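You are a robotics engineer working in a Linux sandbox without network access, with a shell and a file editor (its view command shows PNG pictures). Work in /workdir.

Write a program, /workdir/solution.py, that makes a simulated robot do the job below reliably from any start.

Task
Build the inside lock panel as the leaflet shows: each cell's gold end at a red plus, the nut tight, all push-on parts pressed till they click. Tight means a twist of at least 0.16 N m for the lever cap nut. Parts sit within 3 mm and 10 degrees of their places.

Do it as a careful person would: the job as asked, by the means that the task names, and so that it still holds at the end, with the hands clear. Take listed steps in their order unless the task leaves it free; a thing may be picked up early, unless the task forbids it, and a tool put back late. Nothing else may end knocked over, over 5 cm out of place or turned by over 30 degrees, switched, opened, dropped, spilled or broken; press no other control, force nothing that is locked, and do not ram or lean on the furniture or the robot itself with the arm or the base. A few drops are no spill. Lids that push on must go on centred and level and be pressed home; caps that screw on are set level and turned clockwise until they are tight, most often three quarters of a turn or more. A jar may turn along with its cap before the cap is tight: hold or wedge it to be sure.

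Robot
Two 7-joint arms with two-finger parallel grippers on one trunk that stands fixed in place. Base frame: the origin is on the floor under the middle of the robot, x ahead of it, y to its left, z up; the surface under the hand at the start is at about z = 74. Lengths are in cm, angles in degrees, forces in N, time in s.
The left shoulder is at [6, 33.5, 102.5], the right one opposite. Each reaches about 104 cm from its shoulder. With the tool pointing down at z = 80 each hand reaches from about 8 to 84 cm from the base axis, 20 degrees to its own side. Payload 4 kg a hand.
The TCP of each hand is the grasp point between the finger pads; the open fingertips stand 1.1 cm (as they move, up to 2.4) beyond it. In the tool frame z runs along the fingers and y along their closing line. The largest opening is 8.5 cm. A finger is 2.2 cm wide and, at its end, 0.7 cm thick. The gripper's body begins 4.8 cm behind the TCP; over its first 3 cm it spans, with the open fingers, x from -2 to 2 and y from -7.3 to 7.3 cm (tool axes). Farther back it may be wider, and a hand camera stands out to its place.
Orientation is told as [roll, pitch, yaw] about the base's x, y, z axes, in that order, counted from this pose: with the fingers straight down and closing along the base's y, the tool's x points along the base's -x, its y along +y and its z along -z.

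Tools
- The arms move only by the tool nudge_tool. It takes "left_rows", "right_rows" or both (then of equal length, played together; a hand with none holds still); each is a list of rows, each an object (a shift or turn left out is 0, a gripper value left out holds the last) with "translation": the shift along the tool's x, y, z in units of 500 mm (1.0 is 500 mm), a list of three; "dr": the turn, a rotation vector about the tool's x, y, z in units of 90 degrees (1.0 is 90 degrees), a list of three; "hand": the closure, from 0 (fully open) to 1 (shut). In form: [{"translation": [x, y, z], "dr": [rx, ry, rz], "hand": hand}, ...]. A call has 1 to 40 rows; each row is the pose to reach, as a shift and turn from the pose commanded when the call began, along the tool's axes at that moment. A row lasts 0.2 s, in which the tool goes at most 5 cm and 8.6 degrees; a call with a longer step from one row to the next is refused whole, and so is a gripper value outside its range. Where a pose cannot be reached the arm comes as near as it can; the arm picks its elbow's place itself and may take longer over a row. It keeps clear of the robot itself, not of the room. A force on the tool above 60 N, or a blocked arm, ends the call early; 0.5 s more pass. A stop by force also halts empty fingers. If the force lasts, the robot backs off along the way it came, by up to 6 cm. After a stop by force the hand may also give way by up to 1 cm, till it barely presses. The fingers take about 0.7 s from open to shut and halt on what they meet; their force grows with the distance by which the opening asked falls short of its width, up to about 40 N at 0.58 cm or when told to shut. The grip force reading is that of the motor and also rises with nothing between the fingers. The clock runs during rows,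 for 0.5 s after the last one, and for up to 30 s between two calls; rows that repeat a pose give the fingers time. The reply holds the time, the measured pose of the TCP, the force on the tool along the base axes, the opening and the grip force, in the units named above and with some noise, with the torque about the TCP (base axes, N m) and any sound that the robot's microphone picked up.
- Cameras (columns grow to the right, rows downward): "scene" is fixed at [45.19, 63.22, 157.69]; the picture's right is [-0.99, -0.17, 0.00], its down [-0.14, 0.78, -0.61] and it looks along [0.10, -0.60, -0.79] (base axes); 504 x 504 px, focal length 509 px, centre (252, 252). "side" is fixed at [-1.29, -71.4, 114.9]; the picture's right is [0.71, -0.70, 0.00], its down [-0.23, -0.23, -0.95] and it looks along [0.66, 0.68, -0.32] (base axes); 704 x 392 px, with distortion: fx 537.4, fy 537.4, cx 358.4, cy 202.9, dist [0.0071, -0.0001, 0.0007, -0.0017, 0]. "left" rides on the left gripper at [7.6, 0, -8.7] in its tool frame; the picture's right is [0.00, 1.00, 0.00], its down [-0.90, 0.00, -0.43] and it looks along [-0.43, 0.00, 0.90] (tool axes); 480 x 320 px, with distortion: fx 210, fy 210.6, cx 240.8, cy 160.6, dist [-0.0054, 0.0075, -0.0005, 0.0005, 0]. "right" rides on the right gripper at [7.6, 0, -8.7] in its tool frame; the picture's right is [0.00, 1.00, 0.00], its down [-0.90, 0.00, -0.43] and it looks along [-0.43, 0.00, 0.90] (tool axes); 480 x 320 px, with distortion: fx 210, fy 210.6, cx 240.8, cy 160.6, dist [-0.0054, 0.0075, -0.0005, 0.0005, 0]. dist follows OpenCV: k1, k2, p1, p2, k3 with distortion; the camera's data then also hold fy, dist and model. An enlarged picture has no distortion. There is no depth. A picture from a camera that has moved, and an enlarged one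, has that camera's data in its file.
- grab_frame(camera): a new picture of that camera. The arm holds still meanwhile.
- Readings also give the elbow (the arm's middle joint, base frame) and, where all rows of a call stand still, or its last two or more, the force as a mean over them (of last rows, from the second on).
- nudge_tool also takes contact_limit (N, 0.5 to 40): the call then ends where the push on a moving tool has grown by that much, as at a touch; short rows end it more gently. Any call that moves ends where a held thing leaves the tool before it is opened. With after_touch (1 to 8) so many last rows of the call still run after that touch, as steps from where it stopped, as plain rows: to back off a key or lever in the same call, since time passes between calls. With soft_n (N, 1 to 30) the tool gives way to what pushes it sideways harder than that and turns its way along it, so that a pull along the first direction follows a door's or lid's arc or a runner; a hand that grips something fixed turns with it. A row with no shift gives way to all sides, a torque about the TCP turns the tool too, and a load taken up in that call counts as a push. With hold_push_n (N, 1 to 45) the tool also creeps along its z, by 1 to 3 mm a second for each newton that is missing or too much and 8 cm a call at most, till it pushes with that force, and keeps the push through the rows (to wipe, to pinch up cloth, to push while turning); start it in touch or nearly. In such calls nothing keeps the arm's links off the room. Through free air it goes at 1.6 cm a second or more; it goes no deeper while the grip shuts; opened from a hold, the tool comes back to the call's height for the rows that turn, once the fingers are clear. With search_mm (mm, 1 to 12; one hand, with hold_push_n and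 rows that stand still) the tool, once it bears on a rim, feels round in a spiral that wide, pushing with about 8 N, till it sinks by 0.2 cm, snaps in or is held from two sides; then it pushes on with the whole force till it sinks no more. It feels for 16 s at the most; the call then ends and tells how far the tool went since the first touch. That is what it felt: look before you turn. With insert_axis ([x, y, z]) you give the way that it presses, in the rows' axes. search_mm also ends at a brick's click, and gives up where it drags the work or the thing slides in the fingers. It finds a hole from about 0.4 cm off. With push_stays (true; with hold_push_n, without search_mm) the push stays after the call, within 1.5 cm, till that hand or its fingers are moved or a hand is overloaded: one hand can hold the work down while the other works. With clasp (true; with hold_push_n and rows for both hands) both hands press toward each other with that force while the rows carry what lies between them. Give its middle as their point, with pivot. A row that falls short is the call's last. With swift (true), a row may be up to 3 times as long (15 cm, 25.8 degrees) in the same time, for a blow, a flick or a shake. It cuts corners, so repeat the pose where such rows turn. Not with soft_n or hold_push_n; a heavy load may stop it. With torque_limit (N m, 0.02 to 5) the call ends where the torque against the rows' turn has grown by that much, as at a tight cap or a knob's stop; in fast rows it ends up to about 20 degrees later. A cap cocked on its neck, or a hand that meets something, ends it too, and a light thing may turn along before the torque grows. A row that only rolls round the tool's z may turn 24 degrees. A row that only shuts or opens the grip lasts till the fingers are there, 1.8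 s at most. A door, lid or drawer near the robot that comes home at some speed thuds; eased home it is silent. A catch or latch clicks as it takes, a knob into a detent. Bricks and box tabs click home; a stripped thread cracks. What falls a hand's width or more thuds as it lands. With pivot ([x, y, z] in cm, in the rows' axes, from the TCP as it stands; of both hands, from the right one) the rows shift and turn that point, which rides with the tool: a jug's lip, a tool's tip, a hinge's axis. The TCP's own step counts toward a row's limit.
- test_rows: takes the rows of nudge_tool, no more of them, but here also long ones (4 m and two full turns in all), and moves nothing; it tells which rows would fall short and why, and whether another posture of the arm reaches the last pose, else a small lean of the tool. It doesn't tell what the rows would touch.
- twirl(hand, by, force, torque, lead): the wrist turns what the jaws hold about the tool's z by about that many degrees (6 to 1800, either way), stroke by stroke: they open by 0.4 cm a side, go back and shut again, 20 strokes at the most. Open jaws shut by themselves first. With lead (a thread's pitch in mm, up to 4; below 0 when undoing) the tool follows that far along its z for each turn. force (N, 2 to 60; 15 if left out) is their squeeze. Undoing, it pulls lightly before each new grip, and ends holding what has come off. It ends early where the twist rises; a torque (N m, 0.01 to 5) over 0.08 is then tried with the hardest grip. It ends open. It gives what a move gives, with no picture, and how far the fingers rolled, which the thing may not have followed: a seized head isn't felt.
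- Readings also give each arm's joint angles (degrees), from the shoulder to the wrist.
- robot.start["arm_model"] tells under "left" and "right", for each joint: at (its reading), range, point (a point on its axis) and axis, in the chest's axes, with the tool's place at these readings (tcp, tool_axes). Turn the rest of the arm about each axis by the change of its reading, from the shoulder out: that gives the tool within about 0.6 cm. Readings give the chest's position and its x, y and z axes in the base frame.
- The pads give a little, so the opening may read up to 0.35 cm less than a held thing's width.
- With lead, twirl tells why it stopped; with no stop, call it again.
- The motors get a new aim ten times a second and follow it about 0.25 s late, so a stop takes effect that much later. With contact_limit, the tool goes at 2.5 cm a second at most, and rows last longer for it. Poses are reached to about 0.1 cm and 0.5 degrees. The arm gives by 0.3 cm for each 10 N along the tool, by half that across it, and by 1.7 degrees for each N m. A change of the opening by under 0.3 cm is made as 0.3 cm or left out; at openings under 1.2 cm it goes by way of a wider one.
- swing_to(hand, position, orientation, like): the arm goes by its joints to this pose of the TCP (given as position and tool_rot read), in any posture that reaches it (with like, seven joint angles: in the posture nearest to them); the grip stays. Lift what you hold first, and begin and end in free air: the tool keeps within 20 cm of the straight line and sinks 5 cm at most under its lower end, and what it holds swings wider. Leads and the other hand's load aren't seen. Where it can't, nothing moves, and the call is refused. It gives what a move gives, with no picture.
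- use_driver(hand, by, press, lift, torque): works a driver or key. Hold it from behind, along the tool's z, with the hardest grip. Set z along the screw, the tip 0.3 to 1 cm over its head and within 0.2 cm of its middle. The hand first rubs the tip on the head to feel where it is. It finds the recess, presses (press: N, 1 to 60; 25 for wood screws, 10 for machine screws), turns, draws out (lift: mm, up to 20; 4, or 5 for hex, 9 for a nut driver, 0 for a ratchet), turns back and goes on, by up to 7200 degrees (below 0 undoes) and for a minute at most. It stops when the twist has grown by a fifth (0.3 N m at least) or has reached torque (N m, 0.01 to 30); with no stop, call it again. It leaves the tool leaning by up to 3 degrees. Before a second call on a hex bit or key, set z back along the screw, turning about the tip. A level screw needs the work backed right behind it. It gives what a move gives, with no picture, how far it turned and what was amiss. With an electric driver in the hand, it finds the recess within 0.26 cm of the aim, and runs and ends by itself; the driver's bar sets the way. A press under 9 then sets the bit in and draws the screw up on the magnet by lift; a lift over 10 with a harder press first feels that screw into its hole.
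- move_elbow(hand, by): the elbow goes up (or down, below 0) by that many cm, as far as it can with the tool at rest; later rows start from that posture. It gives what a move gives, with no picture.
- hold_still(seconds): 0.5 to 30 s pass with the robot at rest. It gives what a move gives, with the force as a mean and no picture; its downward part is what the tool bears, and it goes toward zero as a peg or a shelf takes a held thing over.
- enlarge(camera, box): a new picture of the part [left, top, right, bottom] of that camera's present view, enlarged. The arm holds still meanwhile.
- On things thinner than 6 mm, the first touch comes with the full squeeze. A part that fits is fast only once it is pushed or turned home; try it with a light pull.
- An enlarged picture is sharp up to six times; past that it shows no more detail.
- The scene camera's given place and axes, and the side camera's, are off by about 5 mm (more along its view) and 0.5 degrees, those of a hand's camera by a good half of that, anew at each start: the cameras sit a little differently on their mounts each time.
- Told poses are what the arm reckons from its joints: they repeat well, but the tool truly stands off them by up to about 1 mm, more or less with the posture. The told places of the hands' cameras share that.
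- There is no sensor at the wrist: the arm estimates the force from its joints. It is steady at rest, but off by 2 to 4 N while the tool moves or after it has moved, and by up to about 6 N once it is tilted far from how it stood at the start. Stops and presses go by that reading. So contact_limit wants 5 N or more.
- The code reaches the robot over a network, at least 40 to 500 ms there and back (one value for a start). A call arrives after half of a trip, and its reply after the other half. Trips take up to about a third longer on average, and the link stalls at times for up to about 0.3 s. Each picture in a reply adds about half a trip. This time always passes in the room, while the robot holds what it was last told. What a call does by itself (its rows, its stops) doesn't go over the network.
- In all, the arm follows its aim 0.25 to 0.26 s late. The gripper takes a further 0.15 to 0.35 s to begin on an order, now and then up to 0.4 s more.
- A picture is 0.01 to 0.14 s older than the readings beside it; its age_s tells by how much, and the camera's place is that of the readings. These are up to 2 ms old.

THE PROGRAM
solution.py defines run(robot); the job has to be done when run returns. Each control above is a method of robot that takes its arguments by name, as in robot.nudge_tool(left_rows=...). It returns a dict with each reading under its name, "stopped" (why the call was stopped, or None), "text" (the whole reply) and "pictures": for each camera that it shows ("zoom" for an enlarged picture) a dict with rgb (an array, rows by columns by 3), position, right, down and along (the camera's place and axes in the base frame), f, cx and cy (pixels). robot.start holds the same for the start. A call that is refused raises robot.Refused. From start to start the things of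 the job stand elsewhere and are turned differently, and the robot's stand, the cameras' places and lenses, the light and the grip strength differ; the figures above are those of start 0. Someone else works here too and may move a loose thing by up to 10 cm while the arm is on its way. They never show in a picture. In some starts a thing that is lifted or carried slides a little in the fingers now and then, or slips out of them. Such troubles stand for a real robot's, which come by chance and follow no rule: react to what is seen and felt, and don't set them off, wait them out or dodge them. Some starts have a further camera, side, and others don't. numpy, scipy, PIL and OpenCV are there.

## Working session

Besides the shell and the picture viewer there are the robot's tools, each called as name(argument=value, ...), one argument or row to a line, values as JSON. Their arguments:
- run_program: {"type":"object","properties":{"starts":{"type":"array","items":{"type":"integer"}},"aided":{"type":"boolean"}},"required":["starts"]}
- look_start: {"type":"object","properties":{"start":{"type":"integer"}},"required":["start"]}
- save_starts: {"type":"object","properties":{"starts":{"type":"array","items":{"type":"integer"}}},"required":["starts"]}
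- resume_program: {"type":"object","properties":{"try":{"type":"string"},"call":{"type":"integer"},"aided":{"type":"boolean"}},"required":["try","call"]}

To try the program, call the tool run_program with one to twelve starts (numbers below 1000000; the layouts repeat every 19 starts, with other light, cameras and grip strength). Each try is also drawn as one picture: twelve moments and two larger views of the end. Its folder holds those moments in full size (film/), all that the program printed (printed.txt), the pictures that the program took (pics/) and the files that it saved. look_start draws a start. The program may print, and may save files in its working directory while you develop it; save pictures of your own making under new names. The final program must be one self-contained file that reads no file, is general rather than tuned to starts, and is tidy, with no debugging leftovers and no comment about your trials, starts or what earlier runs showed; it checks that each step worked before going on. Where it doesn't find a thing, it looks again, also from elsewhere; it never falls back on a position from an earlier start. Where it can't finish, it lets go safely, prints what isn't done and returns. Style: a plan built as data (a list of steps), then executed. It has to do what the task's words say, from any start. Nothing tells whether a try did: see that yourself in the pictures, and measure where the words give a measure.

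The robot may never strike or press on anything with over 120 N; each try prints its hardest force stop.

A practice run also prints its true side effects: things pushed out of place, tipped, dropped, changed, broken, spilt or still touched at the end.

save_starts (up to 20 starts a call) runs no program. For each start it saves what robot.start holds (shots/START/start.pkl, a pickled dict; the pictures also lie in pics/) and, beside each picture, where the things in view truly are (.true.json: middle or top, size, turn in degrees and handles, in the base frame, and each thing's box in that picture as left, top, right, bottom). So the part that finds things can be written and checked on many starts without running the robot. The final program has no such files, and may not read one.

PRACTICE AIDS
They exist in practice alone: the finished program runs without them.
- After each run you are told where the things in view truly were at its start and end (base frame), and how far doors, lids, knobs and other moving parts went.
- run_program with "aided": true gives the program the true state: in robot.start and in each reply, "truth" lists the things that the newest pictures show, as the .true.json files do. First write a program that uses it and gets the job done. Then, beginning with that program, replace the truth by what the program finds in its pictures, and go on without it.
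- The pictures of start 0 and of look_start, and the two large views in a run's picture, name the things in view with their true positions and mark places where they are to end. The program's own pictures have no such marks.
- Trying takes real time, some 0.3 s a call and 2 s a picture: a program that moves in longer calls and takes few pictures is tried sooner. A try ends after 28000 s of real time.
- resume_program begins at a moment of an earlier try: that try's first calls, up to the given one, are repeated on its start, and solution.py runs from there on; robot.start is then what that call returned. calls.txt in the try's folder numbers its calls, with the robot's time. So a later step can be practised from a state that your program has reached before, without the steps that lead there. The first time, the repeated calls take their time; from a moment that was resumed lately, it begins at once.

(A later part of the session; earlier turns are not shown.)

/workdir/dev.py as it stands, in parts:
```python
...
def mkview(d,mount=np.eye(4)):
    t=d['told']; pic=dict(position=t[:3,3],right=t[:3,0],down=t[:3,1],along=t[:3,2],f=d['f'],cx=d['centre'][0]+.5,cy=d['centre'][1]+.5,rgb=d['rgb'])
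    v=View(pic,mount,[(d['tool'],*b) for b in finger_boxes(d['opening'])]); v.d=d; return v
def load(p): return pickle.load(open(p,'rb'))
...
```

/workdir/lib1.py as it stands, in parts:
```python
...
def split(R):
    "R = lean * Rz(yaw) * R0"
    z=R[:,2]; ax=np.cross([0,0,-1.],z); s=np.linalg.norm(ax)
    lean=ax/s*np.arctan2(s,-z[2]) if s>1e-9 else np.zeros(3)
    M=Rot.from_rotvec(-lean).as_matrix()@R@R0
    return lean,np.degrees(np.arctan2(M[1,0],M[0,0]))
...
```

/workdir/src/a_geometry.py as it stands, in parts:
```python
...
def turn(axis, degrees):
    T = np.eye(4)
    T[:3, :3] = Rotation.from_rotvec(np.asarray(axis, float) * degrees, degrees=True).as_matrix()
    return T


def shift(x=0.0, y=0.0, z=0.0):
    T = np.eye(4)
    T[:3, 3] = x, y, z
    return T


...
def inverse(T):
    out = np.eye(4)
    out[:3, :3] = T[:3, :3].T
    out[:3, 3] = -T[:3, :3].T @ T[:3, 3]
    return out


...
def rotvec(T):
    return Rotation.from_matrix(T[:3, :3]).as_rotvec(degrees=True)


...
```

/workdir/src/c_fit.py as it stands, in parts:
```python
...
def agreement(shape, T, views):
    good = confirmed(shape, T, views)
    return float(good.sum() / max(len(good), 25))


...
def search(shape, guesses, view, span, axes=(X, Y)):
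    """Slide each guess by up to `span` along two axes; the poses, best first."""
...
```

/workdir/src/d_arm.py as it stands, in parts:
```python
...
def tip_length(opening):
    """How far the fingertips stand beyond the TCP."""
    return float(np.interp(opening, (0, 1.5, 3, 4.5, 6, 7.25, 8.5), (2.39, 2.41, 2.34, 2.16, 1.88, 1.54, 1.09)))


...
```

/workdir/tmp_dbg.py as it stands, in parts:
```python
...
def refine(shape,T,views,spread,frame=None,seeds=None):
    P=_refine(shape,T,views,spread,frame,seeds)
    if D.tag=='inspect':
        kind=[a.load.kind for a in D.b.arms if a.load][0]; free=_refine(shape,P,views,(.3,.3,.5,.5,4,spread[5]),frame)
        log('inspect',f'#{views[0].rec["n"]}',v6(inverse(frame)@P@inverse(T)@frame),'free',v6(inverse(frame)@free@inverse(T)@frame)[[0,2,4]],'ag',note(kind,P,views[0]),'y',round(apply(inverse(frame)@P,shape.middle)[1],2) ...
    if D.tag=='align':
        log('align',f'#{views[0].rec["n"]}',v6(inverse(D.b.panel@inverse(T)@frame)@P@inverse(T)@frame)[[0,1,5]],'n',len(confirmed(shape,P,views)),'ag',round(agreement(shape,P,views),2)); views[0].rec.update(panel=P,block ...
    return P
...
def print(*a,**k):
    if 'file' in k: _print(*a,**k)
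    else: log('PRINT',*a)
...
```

```bash
cd /workdir && cat debug.py && ./py cv149.py && ls runs/04*/data.pkl runs/03*/data.pkl | wc -l && cat src/b_parts.py
```

```text
# ================= development wrapper (not part of the final program)
import pickle, time, traceback
np.set_printoptions(precision=2, suppress=True, linewidth=200)
def v6(T): return np.r_[T[:3,3],rotvec(T)]
class D:
    f=None; link=None; views=[]; depth=0; b=None; tag=''; truth={}
def log(*a):
    if D.f is None: D.f=open('log.txt','w')
    print(f"{D.link.readings.get('time_s',0) if D.link else 0:7.1f}",'  '*D.depth+' '.join(str(x) for x in a),file=D.f,flush=True)
_call=Link.call
def call(self,control,**a):
    D.link=self; self.n=getattr(self,'n',0)+1
    try: r=_call(self,control,**a)
    except Trouble as t: log('REFUSED',control,t); raise
    extra=[l.split(': the force on the tool changed')[0][:260] for l in r['text'].splitlines() if not l.startswith(('time_s','left_','right_','chest','stops so far')) and 'joints allow' not in l]
    opts={k:v for k,v in a.items() if not k.endswith('_rows') and k not in('like','position','orientation','hand','camera','box')}
    name=a.get('hand') or ('left' if 'left_rows' in a else 'right')
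    if control in('nudge_tool','twirl','swing_to') and (extra or opts or D.tag in('press','holds_fast') or (D.tag=='grasp' and 'hand' in a[name+'_rows'][0] if control=='nudge_tool' else 0)):
        p=np.array(r[name+'_position'])
        if D.b: p=p+[x for x in D.b.arms if x.name==name][0].offset-D.b.panel[:3,3]-Z*tip_length(r[name+'_grip_width'])
        log(f'#{self.n}',control[:5],name[0],opts,'tip',p,'F',r[name+'_force'],'w',r[name+'_grip_width'],extra or '')
    for t in r.get('truth',[]): D.truth[t['name'] if t['name']!='battery cell' else (t['name'],*np.round(t['centre']))]=t
    return r
Link.call=call
_picture=Arm.picture
def picture(self,box):
    v=_picture(self,box)
    v.rec=dict(tag=D.tag,n=self.link.n,arm=self.name,told=v.told,f=v.f,centre=v.centre,rgb=v.rgb.astype(np.uint8),tool=self.pose,opening=self.opening,mount=self.mount,truth=self.link.readings.get('truth'))
    D.views.append(v.rec); D.view=v; return v
Arm.picture=picture
def wrapm(cls,name,after=None,before=None):
    f=getattr(cls,name)
    def g(self,*a,**k):
        old=D.tag; D.tag=name; t=time.process_time()
        if isinstance(self,Bench): D.b=self
        pre=before(self,*a) if before else None
        D.depth+=1
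        try: r=f(self,*a,**k)
        except Trouble as e: D.depth-=1; log(name,'TROUBLE',e); D.tag=old; raise
        D.depth-=1; D.tag=old
        if after: after(self,r,pre,*a)
        return r
    setattr(cls,name,g)
def rel(T): return (inverse(D.b.panel)@T)
def note(kind,T,view=None):
    view=view or D.view; view.rec.update(kind=kind.name,P=T); return round(agreement(kind.shape,T,[view]),2)
_recognise,_triangulate=recognise,triangulate
def recognise(kind,view,spot,*a):
    T,s=_recognise(kind,view,spot,*a); note(kind,T,view); log('recognise',kind.name,f'#{view.rec["n"]}',v6(rel(T)),round(s,2)); return T,s
def triangulate(kind,T,views,*a):
    T,s=_triangulate(kind,T,views,*a); note(kind,T,views[1]); log('triangulate',v6(rel(T)),round(s,2)); return T,s
_locate=locate
def locate(kind,spot,eye,views,table):
    T,s=_locate(kind,spot,eye,views,table); views[0].rec['spot']=spot
    if T is None: return T,s
    note(kind,T,views[0]); note(kind,T,views[1]); log('locate',kind.name,f'#{views[0].rec["n"]}',apply(rel(T),kind.shape.middle),'zaxis',T[:3,2],round(s,2)); return T,s
_measure=measure
def measure(kind,T,view,*a,**k):
    P,s=_measure(kind,T,view,*a,**k)
    if D.tag=='confirm': note(kind,P,view); log('confirm',f'#{view.rec["n"]}',(P-T)[:3,3],round(s,2))
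    return P,s
_refine=refine
def refine(shape,T,views,spread,frame=None,seeds=None):
    P=_refine(shape,T,views,spread,frame,seeds)
    if D.tag=='inspect':
        kind=[a.load.kind for a in D.b.arms if a.load][0]; free=_refine(shape,P,views,(.3,.3,.5,.5,4,spread[5]),frame)
        log('inspect',f'#{views[0].rec["n"]}',v6(inverse(frame)@P@inverse(T)@frame),'free',v6(inverse(frame)@free@inverse(T)@frame)[[0,2,4]],'ag',note(kind,P,views[0]),'y',round(apply(inverse(frame)@P,shape.middle)[1],2))
    if D.tag=='align':
        log('align',f'#{views[0].rec["n"]}',v6(inverse(D.b.panel@inverse(T)@frame)@P@inverse(T)@frame)[[0,1,5]],'n',len(confirmed(shape,P,views)),'ag',round(agreement(shape,P,views),2)); views[0].rec.update(panel=P,blockers=views[0].blockers,marks=shape.marks)
    return P
wrapm(Bench,'find_panel',lambda s,r,p:log('panel',v6(s.panel),s.polarity))
wrapm(Bench,'calibrate',lambda s,r,p,a:log('calibrated',a.name,v6(r),v6(a.mount)))
_newcomer=Overview.newcomer
def newcomer(self,*a):
    r=_newcomer(self,*a); log('newcomer',f'#{D.link.n}',None if r is None else r-D.b.panel[:3,3]); return r
Overview.newcomer=newcomer
for n in('survey','look_round','examine','overview','find_on_panel','find_askew','study'): wrapm(Bench,n)
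wrapm(Builder,'find',before=lambda s,k,*a:log('FIND',k.name,f'#{s.link.n}'))
wrapm(Route,'first_leg',lambda s,r,p,*a:log('route',r[0].name,'w',r[1].width,'fits',r[1].fits,'tilt',round(angle((r[2]@r[1].tool)[:3,2],-Z)),'cost',round(s.cost(r[0],r[1],r[2]),2),'to',None if r[3] is None else v6(rel(r[3])),'last',r[4],'cpu',round(time.process_time()-p,1)),lambda *a:time.process_time())
wrapm(Builder,'grasp',lambda s,r,p,a,*x:log('picked w',a.opening),lambda s,*a:log('PICK',f'#{s.link.n}'))
for n in('confirm','inspect','align'): wrapm(Builder,n)
for n in('set_down','insert','press','screw','recover','holds_fast'): wrapm(Builder,n,before=lambda s,*a,n=n:log(n.upper(),f'#{s.link.n}'))
wrapm(Builder,'fit',lambda s,r,p,st:log('DONE',st.kind.name))
_run=run
def run(robot):
    try: _run(robot)
    except Exception: log(traceback.format_exc()); print(traceback.format_exc()[-120:])
    finally: pickle.dump(dict(views=D.views,panel=D.b.panel,polarity=D.b.polarity,chart=(np.minimum(D.b.table.colour,2)*120).astype(np.uint8)),open('data.pkl','wb')); log('cpu',time.process_time())
[9, 12, 14, 16, 19, 21]
[53.96 -5.03 73.99] [0.83 1.   1.   0.92 0.96] [-0.22  0.26 -0.3 ] [-0.43 -0.18 -0.24]
437 as program 0.97 [-0.08  0.04 -0.04] [ 0.11 -0.27  0.11] | ribs 1.0 [-0.09  0.04 -0.  ] [ 0.07 -0.54  0.13]
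442 as program 0.6 [0.38 0.06 0.03] [0.29 0.36 1.02] | ribs 0.91 [ 0.   -0.02  0.12] [-0.14  2.48 -0.54]
457 as program 0.71 [0.4  0.08 0.06] [ 0.38 -0.43  0.53] | ribs 0.82 [0.03 0.09 0.05] [-0.09  3.51  0.04]
475 as program 0.66 [ 0.4  -0.08  0.06] [ 0.37 -0.54 -0.13] | ribs 0.76 [0.02 0.09 0.09] [0.04 3.5  0.17]
514 as program 0.42 [-0.29 -0.01 -0.06] [0.01 0.84 0.64] | ribs 0.98 [ 0.32  0.02 -0.14] [-0.14 -4.53  0.14]
518 as program 0.52 [-0.51  0.01 -0.1 ] [0.05 0.34 0.45] | ribs 0.98 [ 0.32  0.02 -0.15] [-0.14 -4.45  0.12]
65


# ---------------------------------------------------------------- the panel and its parts
# The panel's frame lies on the table under the middle of the shell, with y toward the lamp.
# A part's frame lies under its middle as it is fitted; a cell's lies on its axis, with x toward the gold end.

TABLE_HEIGHT, LOOSE_HEIGHT = 74.0, 2.8
SOCKET, BAY, SPINDLE, BLADE, PIN, LAMP = -5.8, -9.6, 1.2, 6.8, 11.6, 15.1
SLOTS = [-14.64 + 1.81 * i for i in range(4)]
SIGN_X, SIGN_Z = 1.3, 1.87
FRONT = turn(X, 90)
LYING, ON_SIDE, ON_TOP = turn(X, -90), turn(Y, -90), turn(Y, 180)

# Boxes (low, high) that enclose the finished panel on its board.
PANEL_BLOCKS = [((-5.6, -19.1, 0), (5.6, 19.1, 0.9)), ((-4.7, -18.0, 0), (4.7, 18.0, 2.2)),
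                ((-3.6, -16.9, 0), (3.6, 16.9, 4.9)), ((-1.7, -0.5, 0), (1.7, 13.0, 8.2))]
# The top faces of the bare panel.
PANEL_RELIEF = [rectangle(5.5, 19.0, 0.8), rectangle(3.4, 16.7, 1.9), rectangle(3.4, 10.1, 3.5, y=6.6),
                rectangle(3.4, 0.5, 3.5, y=-16.2), rectangle(0.4, 16.7, 3.5, x=-3.0), rectangle(0.4, 16.7, 3.5, x=3.0),
                circle(1.65, 4.3, y=SPINDLE), circle(0.6, 7.6, y=SPINDLE), circle(1.25, 4.3, y=BLADE),
                circle(0.95, 4.3, y=PIN)]
BAY_LEDGE = rectangle(2.886, 6.465, 3.17, y=BAY)


def panel_shape(polarity):
    """The panel's clear marks, with each slot's plus on the given side of x."""
    marks = [circle(0.24, 3.57, x, y) for x in (-2.6, 2.6) for y in (-2.0, 15.8)]
    marks += [rectangle(0.43, 0.125, 4.8, y=BLADE), circle(0.22, 4.8, y=PIN), circle(0.3, 3.83, y=LAMP)]
    for side, y in zip(polarity, SLOTS):
        marks += [cross_mark(0.55, 0.15, SIGN_Z, side * SIGN_X, y), rectangle(0.125, 0.45, SIGN_Z, -side * SIGN_X, y)]
    return Shape(marks=marks)


@dataclass(eq=False)
class Kind:
    """A kind of thing.

    probes: points on it, by the colour that they have.
    period: the turn about z after which it looks the same, 0 if it is round.
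    grip: how it is held for fitting: its width there, the fingertips' height, the fingers' turn from closing along y.
    rests: the poses in which it lies on the table, each with the places that the fingers can take it by:
        their turn, its width there, and optionally a shift to the side of their closing line, along it and up.
    sure: the share of its edges that a picture must confirm.
    leans: the slopes at which to look for it where it may lean on something.
    tipped: for a part that has fallen over, the pose that a hand rolls it to before it lets go.
    fallen: the kinds that it is when it has fallen over.
    """
    name: str
    shape: Shape
    probes: dict
    period: int
    grip: tuple = ()
    rests: list = field(default_factory=lambda: [(np.eye(4), [])])
    sure: float = 0.58
    leans: tuple = (28,)
    tipped: np.ndarray = None
    fallen: list = field(default_factory=list)

    def ways_to_lie(self, step, rests=None):
        """Its rests, or the first few, with its middle over the origin and turned in steps of so many degrees."""
        centred = [shift(*-apply(rest, self.shape.middle)[:2]) @ rest for rest, _ in self.rests[:rests]]
        return [turn(Z, yaw) @ rest for rest in centred for yaw in np.arange(0, self.period or 1, step)]

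    def looks(self, rests=1):
        """The poses to recognise it by."""
        return self.ways_to_lie(min(15, 60 / self.shape.size), rests)

    def twins(self, T):
        """The poses that can't be told from T."""
        return [T @ turn(Z, yaw) for yaw in range(0, 360, self.period or 20)]


def upright(*sides):
    return [(np.eye(4), list(sides))]


def may_fall(kind, how, turned, roll, colour, shape=None, sure=0.46):
    """Add a way in which a part may lie after a fall. Rolling it about the table's y brings it nearer to upright."""
    shape = shape or kind.shape
    rest = shape.laid(turned)
    length, width, height = np.ptp(apply(rest, shape.corners), axis=0)
    rise = max(0.0, height / 2 - 1.5)
    probes = {colour: apply(inverse(rest), circle(0.45, 0.88 * height, n=8))} if colour else {}
    period = kind.period if turned[2, 2] < -0.99 else 360
    sides = [(0, width, 0, 0, rise), (90, length)] if np.abs(turned[2]).max() > 0.99 else [(0, width)]
    tipped = shape.laid(turn(Y, roll) @ turned)
    kind.fallen.append(Kind(f"{kind.name} {how}", shape, probes, period, (), [(rest, sides)], sure, (28,), tipped))


def may_flip(kind, how, turned, width, handle, probes, lengthwise=0):
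    """Add a way in which a long part may lie. Stood on one end by a handle at the other, it topples right side up.

    lengthwise: the turn about z that brings the handle's end toward x.
    """
    rest, tipped = (kind.shape.laid(T @ turn(Z, lengthwise)) for T in (turned, turn(Y, -68)))
    rests = [(rest, [(0, width, *apply(rest, handle)[:2])])]
    kind.fallen.append(Kind(f"{kind.name} {how}", kind.shape, probes, kind.period, (), rests, kind.sure, (20,), tipped))


def ring(name, outer, inner):
    drum = lathe((outer, 0), (outer, 0.8))
    shape = Shape(marks=[circle(outer - 0.05, 0.8), circle(inner, 0.8)], hull=[drum])
    kind = Kind(name, shape, {}, 0, (2 * outer, 0.2, 90), upright((0, 2 * outer)), 0.72, (28, 56))
    wheel = Shape([drum], [circle(inner, 0.8), circle(inner, 0)[::-1]])
    may_fall(kind, "on its edge", ON_SIDE, 75, None, wheel, 0.72)
    return kind


BOARD = Kind("board", Shape(marks=[rectangle(5.5, 19.0, 0.6)]),
             {"brown": [(x, y, 0.8) for x in (-4.9, 4.9) for y in (-17, -14, -4, 0, 4, 14, 17)],
              "other": rectangle(4.5, 18.3, 0.8), "table": stack(rectangle(4.5, 21.5, 0), rectangle(0, 23, 0))}, 180)
LARGE_RING = ring("large trim ring", 2.35, 1.71)
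MEDIUM_RING = ring("medium trim ring", 1.85, 1.31)
SMALL_RING = ring("small trim ring", 1.5, 1.01)
NUT_HULL = [lathe((0.92, 0), (1.31, 0.3), (1.31, 1.4))]
NUT = Kind("lever cap nut", Shape(marks=[circle(1.24, 1.4)], hull=NUT_HULL), {}, 0, (2.6, 0.3, 90),
           upright((0, 2.6)), 0.48)
LENS = Kind("lamp lens",
            Shape([lathe((0.69, 0), (0.69, 1.1), (0.55, 1.3))], [circle(0.55, 1.3), circle(0.34, 0)[::-1]]),
            {"orange": circle(0.3, 1.0, n=4)}, 0, (1.4, 0.3, 90), upright((0, 1.4)))
BUTTON = Kind("privacy button",
              Shape([lathe((1.11, 0), (1.11, 1.49), (0.95, 1.6))], [circle(0.51, 1.61), circle(0.3, 0)[::-1]]),
              {"red": circle(0.2, 1.6, n=4)}, 0, (2.3, 0.4, 90), upright((0, 2.3)), 0.5)
TURN_PIECE = Kind(
    "turn piece",
    Shape([lathe((1.37, 0), (1.37, 0.62)), stack(rectangle(1.33, 0.38, 0.7), rectangle(1.33, 0.38, 2.03))],
          [rectangle(1.12, 0.1, 2.11), rectangle(0.48, 0.15, 0)[::-1]]),
    {"other": rectangle(0.3, 0.8, 0.7)}, 180, (0.85, 0.95, 0),
    upright((0, 2.8), (45, 2.8), (90, 2.8), (135, 2.8)), 0.66)
LEVER = Kind(
    "paddle lever",
    Shape([lathe((1.58, 0), (1.58, 2.32)),
           stack(rectangle(4.62, 1.17, 1.53, x=-5.62), rectangle(4.62, 1.17, 2.29, x=-5.62)),
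           stack(rectangle(0.5, 1.17, 0.08, x=-9.73), rectangle(0.5, 1.17, 1.6, x=-9.73))],
          [rectangle(0.43, 0.43, 2.4), rectangle(0.43, 0.43, 0)[::-1], rectangle(0.5, 1.17, 0.08, x=-9.73)[::-1]]),
    {"other": [(x, 0, 2.3) for x in (1, -1.5, -3.5, -5.5, -7.5, -9.5)]}, 360, (3.2, 0.5, 0),
    upright((0, 3.2), (0, 2.35, -4.5)))
COVER = Kind(
    "cell bay cover",
    Shape([stack(rectangle(2.89, 6.39, 0), rectangle(2.89, 6.39, 1.19))],
          [rectangle(1.31, 0.09, 1.3, y=side * y) for side in (1, -1) for y in (4.71, 5.11, 5.51)]),
    {"dark": stack(rectangle(2.2, 5.6, 1.3), rectangle(2.2, 2.0, 1.3))}, 180, (5.8, 0.45, 90),
    upright((90, 5.8), (90, 5.8, 4.0)), leans=(28, 56))
MODULE = Kind(
    "radio module",
    Shape([stack(rectangle(1.7, 0.5, 0.02), rectangle(1.7, 0.5, 2.79))],
          [apply(FRONT, rectangle(1.2, 0.61, 0.5, y=1.8))]
          + [apply(FRONT, rectangle(0.1, 0.25, 0.5, x=0.4 * k, y=0.45)) for k in range(-3, 4)]),
    {"blue": [(x, -0.2, z) for x in (-1.45, 1.45) for z in (1.0, 2.5)]}, 360, (1.0, 1.6, 0),
    [(shift(z=0.5) @ LYING @ shift(z=-1.4), [(90, 3.4), (0, 2.8)]), (np.eye(4), [(0, 1.0), (90, 3.4)])])
CELL = Kind(
    "cell", Shape([apply(turn(Y, 90), lathe((0.65, -2.45), (0.7, -2.4), (0.7, 2.4), (0.65, 2.45)))]),
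    {"green": lattice((-2, -0.4, 0.6), (-1.2, 0.4, 0.6), 0.4), "gold": lattice((1.2, -0.4, 0.6), (2, 0.4, 0.6), 0.4)},
    360, (1.42, -0.3, 0), [(shift(z=0.71), [(0, 1.42), (90, 5.0)])])

NUT_SIDE = Shape(marks=[band(1.32, 0.3, 1.4), band(0.92, 0, 0.01)], hull=NUT_HULL)
NUT_UNDERSIDE = Shape(marks=[circle(r, z)[::-1] for r, z in ((0.33, 0), (0.92, 0), (1.27, 0.33))], hull=NUT_HULL)
may_fall(LENS, "on its side", ON_SIDE, 75, "orange")
may_fall(LENS, "upside down", ON_TOP, 75, "orange")
may_fall(BUTTON, "on its side", ON_SIDE, 75, "other")
may_fall(BUTTON, "upside down", ON_TOP, 75, "other", sure=0.35)
may_fall(NUT, "on its side", ON_SIDE, 75, None, NUT_SIDE, 0.68)
may_fall(NUT, "upside down", ON_TOP, 90, None, NUT_UNDERSIDE, 0.62)
may_fall(TURN_PIECE, "on its side", turn(Y, -122) @ turn(Z, 90), 90, "other")
may_fall(TURN_PIECE, "on its end", ON_SIDE, 75, "other")
may_fall(TURN_PIECE, "upside down", ON_TOP, 75, "other")
may_fall(MODULE, "on a long edge", turn(Z, 90), 90, "blue", Shape(MODULE.shape.solids))
may_fall(MODULE, "on a short edge", turn(X, 90) @ turn(Z, 90), 90, "blue", Shape(MODULE.shape.solids))
HUB, PADDLE = (-0.4, 0, 1.16), {"other": [(x, 0, 1.9) for x in range(-9, 2, 2)]}
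may_flip(LEVER, "upside down", ON_TOP, 3.2, HUB, PADDLE)
may_flip(LEVER, "on its left side", turn(Y, -2.3) @ FRONT, 2.35, HUB, PADDLE)
may_flip(LEVER, "on its right side", turn(Y, -2.3) @ LYING, 2.35, HUB, PADDLE)
may_flip(COVER, "upside down", ON_TOP, 5.8, (0, -4.5, 0.6), COVER.probes, 90)
```

```bash
cd /workdir && cat > ins1.py <<'EOF'
exec(open('dev.py').read())
K={k.name:k for k in list(globals().values()) if isinstance(k,Kind)}
out=[]
for p in sorted(glob.glob('runs/0[34]*/data.pkl')):
    d=load(p); prev=None
    for v in d['views']:
        if v['tag']=='confirm': prev=None; continue
        if v['tag']!='inspect' or 'P' not in v or v['kind'] not in K: continue
        v=dict(v); v['run']=p.split('/')[1]; v['prev']=prev; v.pop('truth',None)
        prev=inverse(v['tool'])@v['P']
        if K[v['kind']].period: out.append(v)
pickle.dump(out,open('insv.pkl','wb'))
from collections import Counter
print(Counter((v['kind'],v['prev'] is not None) for v in out))
EOF
./py ins1.py; nproc
```

```text
Counter({('cell', False): 397, ('cell', True): 303, ('radio module', False): 189, ('radio module', True): 145, ('cell bay cover', False): 114, ('paddle lever', False): 107, ('cell bay cover', True): 81, ('turn piece', False): 70, ('paddle lever', True): 62, ('turn piece', True): 45})
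2
```

```bash
cd /workdir && cat > ins2.py <<'EOF'
exec(open('dev.py').read())
np.set_printoptions(precision=2,suppress=True,linewidth=200)
K={k.name:k for k in list(globals().values()) if isinstance(k,Kind)}
def v6(T): return np.r_[T[:3,3],rotvec(T)]
def old(k,T,w,pads):
    seeds=search(k.shape,[T],w,0.5,pads[:3,:2].T)
    return refine(k.shape,T,[w],(0.3,0.3,0.05,0.5,2,3),pads,seeds)
def cands(k,T,w,pads,pitches=(0,-3,3,-6,6)):
    r=[]
    for p in pitches:
        G=pads@turn(Y,p)@inverse(pads)@T
        P=old(k,G,w,pads); r.append((agreement(k.shape,P,[w]),p,P))
    return r
if __name__=='__main__':
    vs=[v for v in load('insv.pkl') if v['kind']==sys.argv[1] and (v['prev'] is not None or sys.argv[2]=='all')]
    res=[]; t=time.time()
    for v in vs:
        k=K[v['kind']]; w=mkview(v,v['mount']); pads=v['tool']@shift(z=tip_length(v['opening'])-.4)
        T=v['tool']@v['prev'] if v['prev'] is not None else v['P']
        r=cands(k,T,w,pads); b=max(r,key=lambda x:x[0]-0.004*abs(x[1]))
        d0=v6(inverse(pads)@r[0][2]@inverse(T)@pads); d1=v6(inverse(pads)@b[2]@inverse(T)@pads)
        res.append((r[0][0],b[0],b[1]))
        if b[1] or r[0][0]<0.8: print(v['run'],v['n'],v['prev'] is not None,'old',round(r[0][0],2),d0[[0,2,4,5]],'new',round(b[0],2),b[1],d1[[0,2,4,5]],np.round([x[0] for x in r],2))
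    res=np.array(res); print(len(res),np.percentile(res[:,0],[1,5,25,50]),np.percentile(res[:,1],[1,5,25,50]),(time.time()-t)/len(res))
EOF
(./py ins2.py "cell bay cover" all > /tmp/i_cover.txt &  ./py ins2.py "paddle lever" all > /tmp/i_lever.txt; wait); cat /tmp/i_cover.txt; echo; cat /tmp/i_lever.txt
```

```text
031_start23 376 True old 0.75 [ 0.04 -0.02  0.01  0.04] new 0.75 0 [ 0.04 -0.02  0.01  0.04] [0.75 0.73 0.65 0.61 0.43]
034_start25 701 False old 0.71 [ 0.01 -0.02  0.2  -0.02] new 0.71 0 [ 0.01 -0.02  0.2  -0.02] [0.71 0.71 0.54 0.71 0.45]
034_start25 703 True old 0.71 [-0.05  0.04 -0.37  0.01] new 0.71 0 [-0.05  0.04 -0.37  0.01] [0.71 0.67 0.57 0.64 0.44]
034_start45 834 False old 0.36 [-0.5  -0.05  1.42  0.39] new 0.56 6 [-0.19  0.01  6.07 -0.87] [0.36 0.3  0.48 0.28 0.56]
034_start45 887 True old 0.78 [ 0.2  -0.02  0.82  0.15] new 0.78 0 [ 0.2  -0.02  0.82  0.15] [0.78 0.72 0.6  0.58 0.41]
034_start50 664 False old 0.69 [-0.   -0.    0.06  0.01] new 0.69 0 [-0.   -0.    0.06  0.01] [0.69 0.6  0.64 0.69 0.61]
034_start50 666 True old 0.75 [-0.18 -0.03  0.2   0.66] new 0.75 0 [-0.18 -0.03  0.2   0.66] [0.75 0.62 0.71 0.62 0.56]
034_start50 679 True old 0.68 [-0.03  0.05  0.02  0.1 ] new 0.68 0 [-0.03  0.05  0.02  0.1 ] [0.68 0.63 0.68 0.65 0.55]
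034_start50 689 True old 0.69 [-0.02  0.02  0.18 -0.12] new 0.69 0 [-0.02  0.02  0.18 -0.12] [0.69 0.62 0.66 0.65 0.5 ]
034_start50 744 True old 0.58 [ 0.45 -0.06  0.11  0.1 ] new 0.69 3 [ 0.2   0.03  3.42 -0.05] [0.58 0.4  0.69 0.59 0.66]
034_start50 757 True old 0.55 [-0.31 -0.07  0.68 -0.25] new 0.75 3 [0.11 0.04 2.78 0.16] [0.55 0.54 0.75 0.4  0.5 ]
035_start25 700 False old 0.81 [ 0.04 -0.08  0.64  0.27] new 0.82 3 [-0.12  0.01  2.39  0.7 ] [0.81 0.63 0.82 0.54 0.5 ]
035_start55 674 False old 0.79 [ 0.   -0.01  0.04 -0.07] new 0.79 0 [ 0.   -0.01  0.04 -0.07] [0.79 0.73 0.62 0.68 0.57]
038_start114 378 True old 0.63 [ 0.45 -0.04 -0.33  0.43] new 0.63 0 [ 0.45 -0.04 -0.33  0.43] [0.63 0.6  0.61 0.54 0.57]
039_start11 765 False old 0.62 [ 0.   -0.01  0.03  0.  ] new 0.62 0 [ 0.   -0.01  0.03  0.  ] [0.62 0.62 0.59 0.58 0.29]
039_start11 769 True old 0.61 [ 0.01 -0.02 -0.06  0.02] new 0.61 0 [ 0.01 -0.02 -0.06  0.02] [0.61 0.59 0.57 0.57 0.3 ]
039_start12 759 False old 0.74 [ 0.01 -0.01  0.06 -0.04] new 0.85 3 [-0.14  0.07  2.08  0.11] [0.74 0.67 0.85 0.55 0.5 ]
039_start12 941 False old 0.79 [-0.02 -0.   -2.27 -0.4 ] new 0.91 -6 [-0.05  0.01 -6.61 -0.79] [0.79 0.84 0.62 0.91 0.74]
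039_start12 945 True old 0.85 [-0.1   0.   -2.1  -1.26] new 0.88 -3 [-0.09 -0.01 -3.04 -1.27] [0.85 0.88 0.78 0.87 0.75]
040_start3 258 False old 0.49 [ 0.01 -0.    0.22 -0.23] new 0.49 0 [ 0.01 -0.    0.22 -0.23] [0.49 0.34 0.38 0.31 0.34]
040_start3 262 True old 0.51 [ 0.06 -0.03  0.27 -0.11] new 0.51 0 [ 0.06 -0.03  0.27 -0.11] [0.51 0.36 0.41 0.32 0.37]
040_start3 363 False old 0.76 [-0.03  0.03 -0.17  0.02] new 0.76 0 [-0.03  0.03 -0.17  0.02] [0.76 0.46 0.32 0.31 0.18]
040_start3 388 True old 0.76 [-0.04  0.01  0.02  0.18] new 0.76 0 [-0.04  0.01  0.02  0.18] [0.76 0.72 0.71 0.66 0.38]
041_start4 688 True old 0.53 [ 0.62 -0.05  1.04 -0.53] new 0.68 3 [ 0.34  0.01  4.22 -0.1 ] [0.53 0.58 0.68 0.37 0.57]
041_start4 703 True old 0.6 [-0.11  0.02  0.73  0.49] new 0.6 0 [-0.11  0.02  0.73  0.49] [0.6  0.58 0.61 0.47 0.43]
041_start4 716 True old 0.73 [ 0.1   0.04 -0.39 -0.73] new 0.73 0 [ 0.1   0.04 -0.39 -0.73] [0.73 0.66 0.59 0.41 0.5 ]
044_start12 744 False old 0.5 [-0.02  0.01  0.06 -0.01] new 0.5 0 [-0.02  0.01  0.06 -0.01] [0.5  0.38 0.26 0.36 0.28]
044_start12 748 True old 0.49 [ 0.68 -0.    0.63  0.09] new 0.49 0 [ 0.68 -0.    0.63  0.09] [0.49 0.34 0.48 0.32 0.22]
044_start12 807 False old 0.4 [ 0.01 -0.01 -0.25  0.01] new 0.4 0 [ 0.01 -0.01 -0.25  0.01] [0.4  0.41 0.38 0.32 0.34]
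044_start12 909 False old 0.46 [-0.01  0.01  0.05 -0.  ] new 0.46 0 [-0.01  0.01  0.05 -0.  ] [0.46 0.46 0.46 0.45 0.32]
044_start12 913 True old 0.43 [-0.12  0.02  0.3  -0.03] new 0.43 0 [-0.12  0.02  0.3  -0.03] [0.43 0.43 0.43 0.34 0.27]
044_start12 930 False old 0.47 [ 0.    0.   -0.02  0.  ] new 0.47 0 [ 0.    0.   -0.02  0.  ] [0.47 0.35 0.46 0.34 0.29]
044_start12 933 True old 0.49 [0.04 0.05 0.76 0.25] new 0.49 0 [0.04 0.05 0.76 0.25] [0.49 0.33 0.42 0.34 0.3 ]
044_start12 950 True old 0.48 [ 0.03  0.02 -0.79 -0.03] new 0.48 0 [ 0.03  0.02 -0.79 -0.03] [0.48 0.49 0.38 0.29 0.3 ]
044_start12 968 True old 0.52 [-0.    0.02 -0.37  0.01] new 0.52 0 [-0.    0.02 -0.37  0.01] [0.52 0.37 0.48 0.36 0.33]
044_start3 576 False old 0.57 [ 0.    0.    0.43 -0.06] new 0.66 3 [-0.07 -0.09  3.88 -1.05] [0.57 0.52 0.66 0.54 0.65]
044_start3 580 True old 0.52 [ 0.03 -0.05  0.8  -0.07] new 0.64 6 [-0.12 -0.01  6.07 -1.47] [0.52 0.57 0.6  0.51 0.64]
045_start12 672 False old 0.51 [ 0.01 -0.01  0.06 -0.  ] new 0.55 -6 [-0.   -0.03 -1.58 -0.43] [0.51 0.5  0.5  0.55 0.43]
045_start12 676 True old 0.51 [ 0.02 -0.02  0.14 -0.03] new 0.51 0 [ 0.02 -0.02  0.14 -0.03] [0.51 0.51 0.5  0.51 0.49]
045_start6 729 True old 0.77 [ 0.2   0.08  0.44 -0.02] new 0.77 0 [ 0.2   0.08  0.44 -0.02] [0.77 0.73 0.72 0.46 0.38]
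045_start6 812 True old 0.88 [ 0.04  0.    2.83 -0.18] new 0.91 -3 [ 0.04 -0.01  1.91 -0.4 ] [0.88 0.91 0.9  0.74 0.88]
045_start6 922 False old 0.63 [ 0.01 -0.01  0.04  0.01] new 0.63 0 [ 0.01 -0.01  0.04  0.01] [0.63 0.6  0.61 0.57 0.38]
045_start6 926 True old 0.68 [ 0.16 -0.02  0.73  0.11] new 0.68 0 [ 0.16 -0.02  0.73  0.11] [0.68 0.64 0.35 0.64 0.3 ]
045_start6 946 True old 0.72 [ 0.33  0.04  0.08 -0.48] new 0.78 3 [-0.01  0.12  2.11 -0.27] [0.72 0.48 0.78 0.57 0.6 ]
045_start6 960 True old 0.62 [ 0.03 -0.01  0.35 -0.21] new 0.72 3 [-0.3   0.06  2.52 -0.08] [0.62 0.51 0.72 0.55 0.49]
195 [0.43 0.5  0.84 0.95] [0.45 0.51 0.85 0.95] 0.21071200003990762

030_start21 646 False old 0.67 [-0.01  0.01  0.38  0.01] new 0.75 -6 [-0.01  0.05 -4.26 -0.6 ] [0.67 0.66 0.65 0.75 0.71]
030_start21 649 True old 0.73 [-0.11  0.06  1.35 -0.58] new 0.75 3 [ 0.02  0.03  2.24 -0.53] [0.73 0.75 0.75 0.65 0.76]
030_start22 674 True old 0.8 [ 0.02 -0.01 -0.78 -0.08] new 0.8 0 [ 0.02 -0.01 -0.78 -0.08] [0.8  0.79 0.8  0.76 0.54]
030_start24 727 False old 0.76 [-0.    0.   -0.14  0.01] new 0.76 0 [-0.    0.   -0.14  0.01] [0.76 0.77 0.77 0.73 0.76]
030_start24 730 True old 0.73 [-0.05  0.    3.31 -0.16] new 0.77 3 [-0.04 -0.    4.13 -0.23] [0.73 0.65 0.77 0.56 0.77]
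030_start25 637 False old 0.7 [ 0.   -0.   -0.24 -0.02] new 0.7 0 [ 0.   -0.   -0.24 -0.02] [0.7  0.7  0.7  0.67 0.71]
030_start25 640 True old 0.74 [ 0.04 -0.01 -0.46 -0.04] new 0.74 0 [ 0.04 -0.01 -0.46 -0.04] [0.74 0.74 0.64 0.67 0.6 ]
031_start23 661 False old 0.65 [-0.01  0.02 -0.03  0.01] new 0.71 -3 [-0.01  0.02 -0.72  0.04] [0.65 0.71 0.66 0.69 0.41]
031_start23 664 True old 0.77 [ 0.18 -0.   -1.86  0.55] new 0.77 0 [ 0.18 -0.   -1.86  0.55] [0.77 0.78 0.76 0.77 0.47]
031_start29 691 True old 0.87 [ 0.08 -0.04 -2.22  0.29] new 0.89 -3 [ 0.07 -0.03 -2.66  0.29] [0.87 0.89 0.78 0.88 0.75]
031_start30 714 True old 0.82 [-0.15 -0.02 -0.09  0.06] new 0.83 3 [-0.14 -0.02  0.43  0.04] [0.82 0.82 0.83 0.75 0.84]
031_start36 688 False old 0.78 [-0.01  0.01 -0.14 -0.02] new 0.78 0 [-0.01  0.01 -0.14 -0.02] [0.78 0.79 0.78 0.77 0.76]
031_start37 705 False old 0.71 [-0.01  0.01 -0.24 -0.01] new 0.71 0 [-0.01  0.01 -0.24 -0.01] [0.71 0.71 0.71 0.72 0.4 ]
031_start37 708 True old 0.74 [-0.    0.   -0.17  0.04] new 0.74 0 [-0.    0.   -0.17  0.04] [0.74 0.71 0.73 0.68 0.67]
033_start40 693 False old 0.62 [ 0.    0.   -0.03  0.01] new 0.62 0 [ 0.    0.   -0.03  0.01] [0.62 0.55 0.54 0.6  0.57]
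033_start40 697 True old 0.5 [ 0.04  0.    0.03 -0.06] new 0.6 3 [-0.37  0.    3.04 -0.17] [0.5  0.46 0.6  0.58 0.6 ]
033_start40 714 False old 0.57 [-0.02  0.03  0.6   0.11] new 0.65 3 [-0.03  0.03  4.74  0.36] [0.57 0.54 0.65 0.57 0.65]
033_start40 717 True old 0.38 [-0.12  0.    0.27  0.62] new 0.6 6 [-0.15  0.01  5.78  0.51] [0.38 0.53 0.59 0.53 0.6 ]
033_start40 756 False old 0.47 [-0.01  0.02  0.31  0.03] new 0.59 6 [-0.02  0.03  5.28  0.3 ] [0.47 0.47 0.58 0.45 0.59]
033_start40 759 True old 0.37 [0.02 0.01 0.21 0.37] new 0.58 6 [-0.01  0.03  5.66  0.36] [0.37 0.51 0.54 0.47 0.58]
033_start40 859 False old 0.58 [ 0.   -0.01  0.05  0.01] new 0.65 -3 [-0.03 -0.01 -0.51  0.77] [0.58 0.65 0.58 0.45 0.4 ]
033_start40 863 True old 0.59 [-0.02 -0.04 -0.1  -0.42] new 0.59 0 [-0.02 -0.04 -0.1  -0.42] [0.59 0.58 0.55 0.48 0.42]
033_start40 880 False old 0.54 [-0.03  0.01 -1.84 -0.17] new 0.63 -6 [-0.06  0.01 -7.12 -0.6 ] [0.54 0.59 0.57 0.63 0.59]
033_start40 884 True old 0.51 [ 0.12  0.01 -0.62 -0.73] new 0.64 -6 [ 0.07  0.01 -6.78 -0.67] [0.51 0.56 0.52 0.64 0.55]
033_start55 840 False old 0.79 [ 0.01 -0.01 -0.22  0.02] new 0.79 0 [ 0.01 -0.01 -0.22  0.02] [0.79 0.76 0.73 0.73 0.7 ]
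038_start122 718 True old 0.79 [ 0.04 -0.03  0.03 -0.06] new 0.79 0 [ 0.04 -0.03  0.03 -0.06] [0.79 0.79 0.79 0.6  0.79]
038_start122 736 True old 0.76 [ 0.01 -0.03 -0.2  -0.04] new 0.76 0 [ 0.01 -0.03 -0.2  -0.04] [0.76 0.73 0.77 0.69 0.53]
039_start10 1498 False old 0.77 [-0.01  0.02  0.07  0.01] new 0.83 -6 [-0.02  0.02 -1.07  0.01] [0.77 0.76 0.75 0.83 0.64]
039_start10 1585 False old 0.79 [-0.02  0.02 -0.41 -0.03] new 0.79 0 [-0.02  0.02 -0.41 -0.03] [0.79 0.79 0.78 0.8  0.51]
039_start10 1671 False old 0.76 [-0.01  0.01 -1.71  0.38] new 0.8 -3 [-0.   -0.   -2.93  0.51] [0.76 0.8  0.72 0.79 0.6 ]
039_start12 1977 False old 0.78 [ 0.   -0.   -0.09  0.  ] new 0.78 0 [ 0.   -0.   -0.09  0.  ] [0.78 0.79 0.78 0.78 0.56]
039_start12 2079 False old 0.55 [-0.01  0.01  0.56  0.06] new 0.63 6 [-0.01  0.    7.37 -0.54] [0.55 0.57 0.57 0.47 0.63]
039_start12 2104 False old 0.49 [-0.01  0.02  0.15 -0.03] new 0.61 3 [-0.02  0.03  3.7  -0.68] [0.49 0.48 0.61 0.46 0.6 ]
039_start12 2107 True old 0.56 [-0.02  0.04  3.09 -0.38] new 0.59 3 [-0.02  0.03  3.53 -0.4 ] [0.56 0.51 0.59 0.48 0.58]
040_start3 970 True old 0.82 [0.02 0.   0.29 0.04] new 0.85 3 [0.01 0.02 0.96 0.08] [0.82 0.81 0.85 0.73 0.83]
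040_start3 989 False old 0.78 [-0.    0.    0.01  0.07] new 0.78 0 [-0.    0.    0.01  0.07] [0.78 0.77 0.78 0.73 0.77]
040_start3 1070 False old 0.72 [-0.01  0.01 -0.14  0.  ] new 0.72 0 [-0.01  0.01 -0.14  0.  ] [0.72 0.72 0.71 0.72 0.41]
040_start3 1155 False old 0.71 [-0.01  0.01 -0.3  -0.02] new 0.72 -3 [-0.01  0.02 -0.99 -0.02] [0.71 0.72 0.72 0.68 0.47]
040_start3 1211 False old 0.78 [-0.    0.   -0.06 -0.01] new 0.78 0 [-0.    0.   -0.06 -0.01] [0.78 0.79 0.78 0.76 0.69]
040_start3 1214 True old 0.79 [-0.12 -0.02 -0.66 -0.18] new 0.79 0 [-0.12 -0.02 -0.66 -0.18] [0.79 0.78 0.7  0.72 0.64]
040_start6 1280 False old 0.63 [ 0.   -0.01 -0.17 -0.02] new 0.65 3 [ 0.01 -0.01  0.43 -0.  ] [0.63 0.64 0.65 0.6  0.66]
040_start6 1284 True old 0.58 [ 0.14  0.01  0.97 -0.4 ] new 0.59 3 [ 0.14  0.01  1.88 -0.39] [0.58 0.57 0.59 0.58 0.57]
040_start6 1303 False old 0.88 [ 0.01 -0.01 -0.05 -0.04] new 0.9 -3 [ 0.02 -0.01 -0.38 -0.03] [0.88 0.9  0.8  0.64 0.75]
040_start6 1364 False old 0.75 [ 0.01 -0.01  0.12 -0.  ] new 0.75 0 [ 0.01 -0.01  0.12 -0.  ] [0.75 0.74 0.69 0.56 0.65]
040_start6 1368 True old 0.78 [-0.15 -0.03 -0.32 -0.24] new 0.8 -3 [-0.16 -0.01 -0.85 -0.28] [0.78 0.8  0.58 0.58 0.64]
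040_start6 1413 False old 0.77 [ 0.   -0.01 -0.07  0.01] new 0.8 -6 [ 0.01 -0.02 -2.91 -0.  ] [0.77 0.77 0.78 0.8  0.79]
040_start6 1417 True old 0.77 [-0.07 -0.01  0.11  0.05] new 0.79 -3 [-0.06 -0.01 -1.37  0.11] [0.77 0.79 0.77 0.69 0.78]
040_start6 1432 False old 0.66 [ 0.01 -0.02 -0.28 -0.02] new 0.66 0 [ 0.01 -0.02 -0.28 -0.02] [0.66 0.62 0.66 0.66 0.66]
040_start6 1643 False old 0.6 [-0.04  0.02 -0.21 -0.11] new 0.6 0 [-0.04  0.02 -0.21 -0.11] [0.6  0.55 0.48 0.37 0.42]
040_start6 1647 True old 0.55 [-0.02  0.03 -0.61 -0.53] new 0.55 0 [-0.02  0.03 -0.61 -0.53] [0.55 0.55 0.5  0.42 0.51]
040_start6 1665 False old 0.64 [ 0.01 -0.01 -0.25 -0.01] new 0.64 0 [ 0.01 -0.01 -0.25 -0.01] [0.64 0.63 0.65 0.64 0.66]
040_start6 1668 True old 0.66 [ 0.16 -0.01 -0.04 -0.06] new 0.67 3 [ 0.16 -0.02  0.67 -0.05] [0.66 0.64 0.67 0.66 0.67]
041_start15 1577 False old 0.86 [ 0.    0.    0.06 -0.02] new 0.9 3 [-0.    0.01  1.86 -0.37] [0.86 0.82 0.9  0.68 0.89]
041_start4 1658 False old 0.72 [-0.01  0.02 -0.01  0.02] new 0.72 0 [-0.01  0.02 -0.01  0.02] [0.72 0.71 0.61 0.7  0.61]
041_start4 1733 False old 0.68 [ 0.01 -0.01  0.08  0.  ] new 0.68 0 [ 0.01 -0.01  0.08  0.  ] [0.68 0.69 0.62 0.47 0.49]
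041_start4 1737 True old 0.69 [ 0.16 -0.02 -0.09 -0.05] new 0.69 0 [ 0.16 -0.02 -0.09 -0.05] [0.69 0.65 0.68 0.48 0.49]
041_start4 1782 True old 0.76 [-0.11  0.    0.4  -0.06] new 0.77 3 [-0.36  0.01  2.   -0.01] [0.76 0.72 0.77 0.5  0.75]
041_start8 2045 False old 0.82 [ 0.01 -0.01  0.2  -0.06] new 0.93 3 [ 0.01  0.    1.36 -0.22] [0.82 0.81 0.93 0.78 0.92]
041_start8 2126 False old 0.79 [ 0.01 -0.02  0.03  0.02] new 0.79 0 [ 0.01 -0.02  0.03  0.02] [0.79 0.79 0.79 0.35 0.47]
041_start8 2130 True old 0.74 [ 0.05  0.    0.15 -0.11] new 0.74 0 [ 0.05  0.    0.15 -0.11] [0.74 0.66 0.74 0.63 0.39]
044_start12 2068 False old 0.76 [-0.    0.   -0.17 -0.01] new 0.78 3 [ 0.   -0.01  0.25 -0.  ] [0.76 0.76 0.78 0.75 0.55]
044_start12 2093 False old 0.78 [-0.    0.    0.27 -0.06] new 0.78 0 [-0.    0.    0.27 -0.06] [0.78 0.76 0.79 0.71 0.79]
044_start12 2140 False old 0.77 [-0.09  0.01  0.52 -0.05] new 0.82 3 [-0.27  0.02  1.75 -0.05] [0.77 0.72 0.82 0.55 0.8 ]
044_start12 2144 True old 0.72 [-0.06  0.01  0.14 -0.02] new 0.72 0 [-0.06  0.01  0.14 -0.02] [0.72 0.57 0.73 0.48 0.73]
044_start12 2162 False old 0.72 [ 0.   -0.   -0.17  0.03] new 0.72 0 [ 0.   -0.   -0.17  0.03] [0.72 0.73 0.67 0.71 0.65]
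044_start12 2165 True old 0.75 [ 0.01  0.01 -0.41  0.1 ] new 0.75 0 [ 0.01  0.01 -0.41  0.1 ] [0.75 0.76 0.71 0.76 0.7 ]
044_start3 1962 False old 0.75 [ 0.01 -0.01 -0.11 -0.03] new 0.77 3 [ 0.01 -0.02  0.29  0.01] [0.75 0.74 0.77 0.74 0.5 ]
044_start3 1965 True old 0.75 [ 0.08 -0.02 -0.18 -0.08] new 0.77 3 [ 0.09 -0.02  0.39  0.02] [0.75 0.75 0.77 0.71 0.62]
044_start9 1845 False old 0.73 [ 0.   -0.   -0.25 -0.01] new 0.74 -3 [ 0.    0.01 -0.96 -0.02] [0.73 0.74 0.7  0.7  0.68]
044_start9 1932 False old 0.67 [-0.01  0.   -0.88 -0.13] new 0.67 0 [-0.01  0.   -0.88 -0.13] [0.67 0.67 0.6  0.6  0.55]
044_start9 2009 False old 0.79 [ 0.01 -0.    0.14  0.03] new 0.9 6 [-0.01  0.02  2.33  0.36] [0.79 0.79 0.88 0.69 0.9 ]
045_start12 929 False old 0.78 [-0.    0.   -0.15  0.  ] new 0.79 3 [ 0.   -0.    0.25  0.01] [0.78 0.79 0.79 0.79 0.58]
045_start12 957 False old 0.75 [-0.    0.   -0.08 -0.  ] new 0.75 0 [-0.    0.   -0.08 -0.  ] [0.75 0.75 0.73 0.75 0.69]
045_start12 1042 False old 0.7 [ 0.01 -0.01  0.14 -0.  ] new 0.77 3 [-0.27  0.01  1.93  0.06] [0.7  0.71 0.77 0.44 0.76]
045_start12 1046 True old 0.74 [-0.06 -0.01  0.23  0.07] new 0.78 6 [-0.48  0.01  3.23  0.01] [0.74 0.67 0.73 0.48 0.78]
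045_start12 1063 False old 0.69 [-0.01  0.01 -0.16  0.01] new 0.74 -3 [-0.01  0.01 -0.53  0.01] [0.69 0.74 0.69 0.74 0.69]
045_start12 1108 True old 0.88 [ 0.06  0.    0.09 -0.05] new 0.89 3 [ 0.06  0.01  0.66 -0.04] [0.88 0.88 0.89 0.85 0.89]
045_start17 881 False old 0.8 [ 0.01 -0.02  0.06 -0.01] new 0.8 0 [ 0.01 -0.02  0.06 -0.01] [0.8  0.7  0.8  0.57 0.65]
045_start17 958 False old 0.9 [ 0.01 -0.01 -0.04 -0.  ] new 0.92 -3 [ 0.   -0.01 -0.34 -0.01] [0.9  0.92 0.91 0.92 0.57]
045_start17 961 True old 0.84 [-0.04 -0.02 -0.19 -0.01] new 0.85 -3 [-0.05 -0.01 -0.7  -0.02] [0.84 0.85 0.85 0.81 0.56]
045_start6 1010 False old 0.68 [ 0.   -0.   -0.24 -0.02] new 0.68 0 [ 0.   -0.   -0.24 -0.02] [0.68 0.66 0.68 0.68 0.68]
045_start6 1039 False old 0.82 [-0.    0.   -0.1  -0.01] new 0.84 -3 [-0.01  0.01 -0.56 -0.03] [0.82 0.84 0.82 0.82 0.5 ]
045_start6 1089 False old 0.66 [ 0.01 -0.01 -0.19 -0.02] new 0.66 0 [ 0.01 -0.01 -0.19 -0.02] [0.66 0.65 0.66 0.67 0.67]
046_start11 588 True old 0.71 [-0.18 -0.    0.08 -0.02] new 0.74 3 [-0.17 -0.    0.76 -0.08] [0.71 0.7  0.74 0.69 0.71]
046_start17 411 False old 0.79 [ 0.01 -0.02  0.08 -0.06] new 0.79 0 [ 0.01 -0.02  0.08 -0.06] [0.79 0.58 0.6  0.57 0.61]
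046_start17 432 False old 0.77 [-0.    0.   -0.12 -0.01] new 0.77 0 [-0.    0.   -0.12 -0.01] [0.77 0.78 0.78 0.77 0.75]
046_start17 488 False old 0.75 [ 0.   -0.   -0.22  0.  ] new 0.75 0 [ 0.   -0.   -0.22  0.  ] [0.75 0.76 0.75 0.74 0.49]
046_start17 575 False old 0.75 [ 0.   -0.02 -0.09 -0.01] new 0.77 3 [ 0.   -0.01  1.01 -0.03] [0.75 0.76 0.77 0.71 0.71]
046_start17 579 True old 0.77 [-0.1  -0.02 -0.13  0.08] new 0.8 -3 [-0.09 -0.02 -1.6   0.13] [0.77 0.8  0.74 0.73 0.7 ]
046_start17 779 False old 0.75 [ 0.   -0.01 -0.12 -0.  ] new 0.75 0 [ 0.   -0.01 -0.12 -0.  ] [0.75 0.72 0.76 0.72 0.76]
046_start3 609 False old 0.6 [ 0.06 -0.03 -0.21  0.05] new 0.64 6 [ 0.1  -0.04  5.46  0.52] [0.6  0.4  0.46 0.35 0.64]
046_start3 613 True old 0.61 [ 0.16 -0.04 -0.09  0.06] new 0.62 -3 [ 0.17 -0.01 -0.81  0.09] [0.61 0.62 0.56 0.44 0.52]
046_start3 630 False old 0.77 [ 0.   -0.   -0.18 -0.02] new 0.77 0 [ 0.   -0.   -0.18 -0.02] [0.77 0.75 0.76 0.72 0.75]
046_start3 928 False old 0.78 [ 0.   -0.01 -0.09 -0.02] new 0.78 0 [ 0.   -0.01 -0.09 -0.02] [0.78 0.78 0.76 0.76 0.52]
046_start3 931 True old 0.66 [-0.07  0.01  2.92  0.02] new 0.78 6 [-0.02  0.    5.37  0.35] [0.66 0.62 0.73 0.46 0.78]
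169 [0.44 0.55 0.73 0.8 ] [0.58 0.61 0.75 0.8 ] 0.19058533109856782
```

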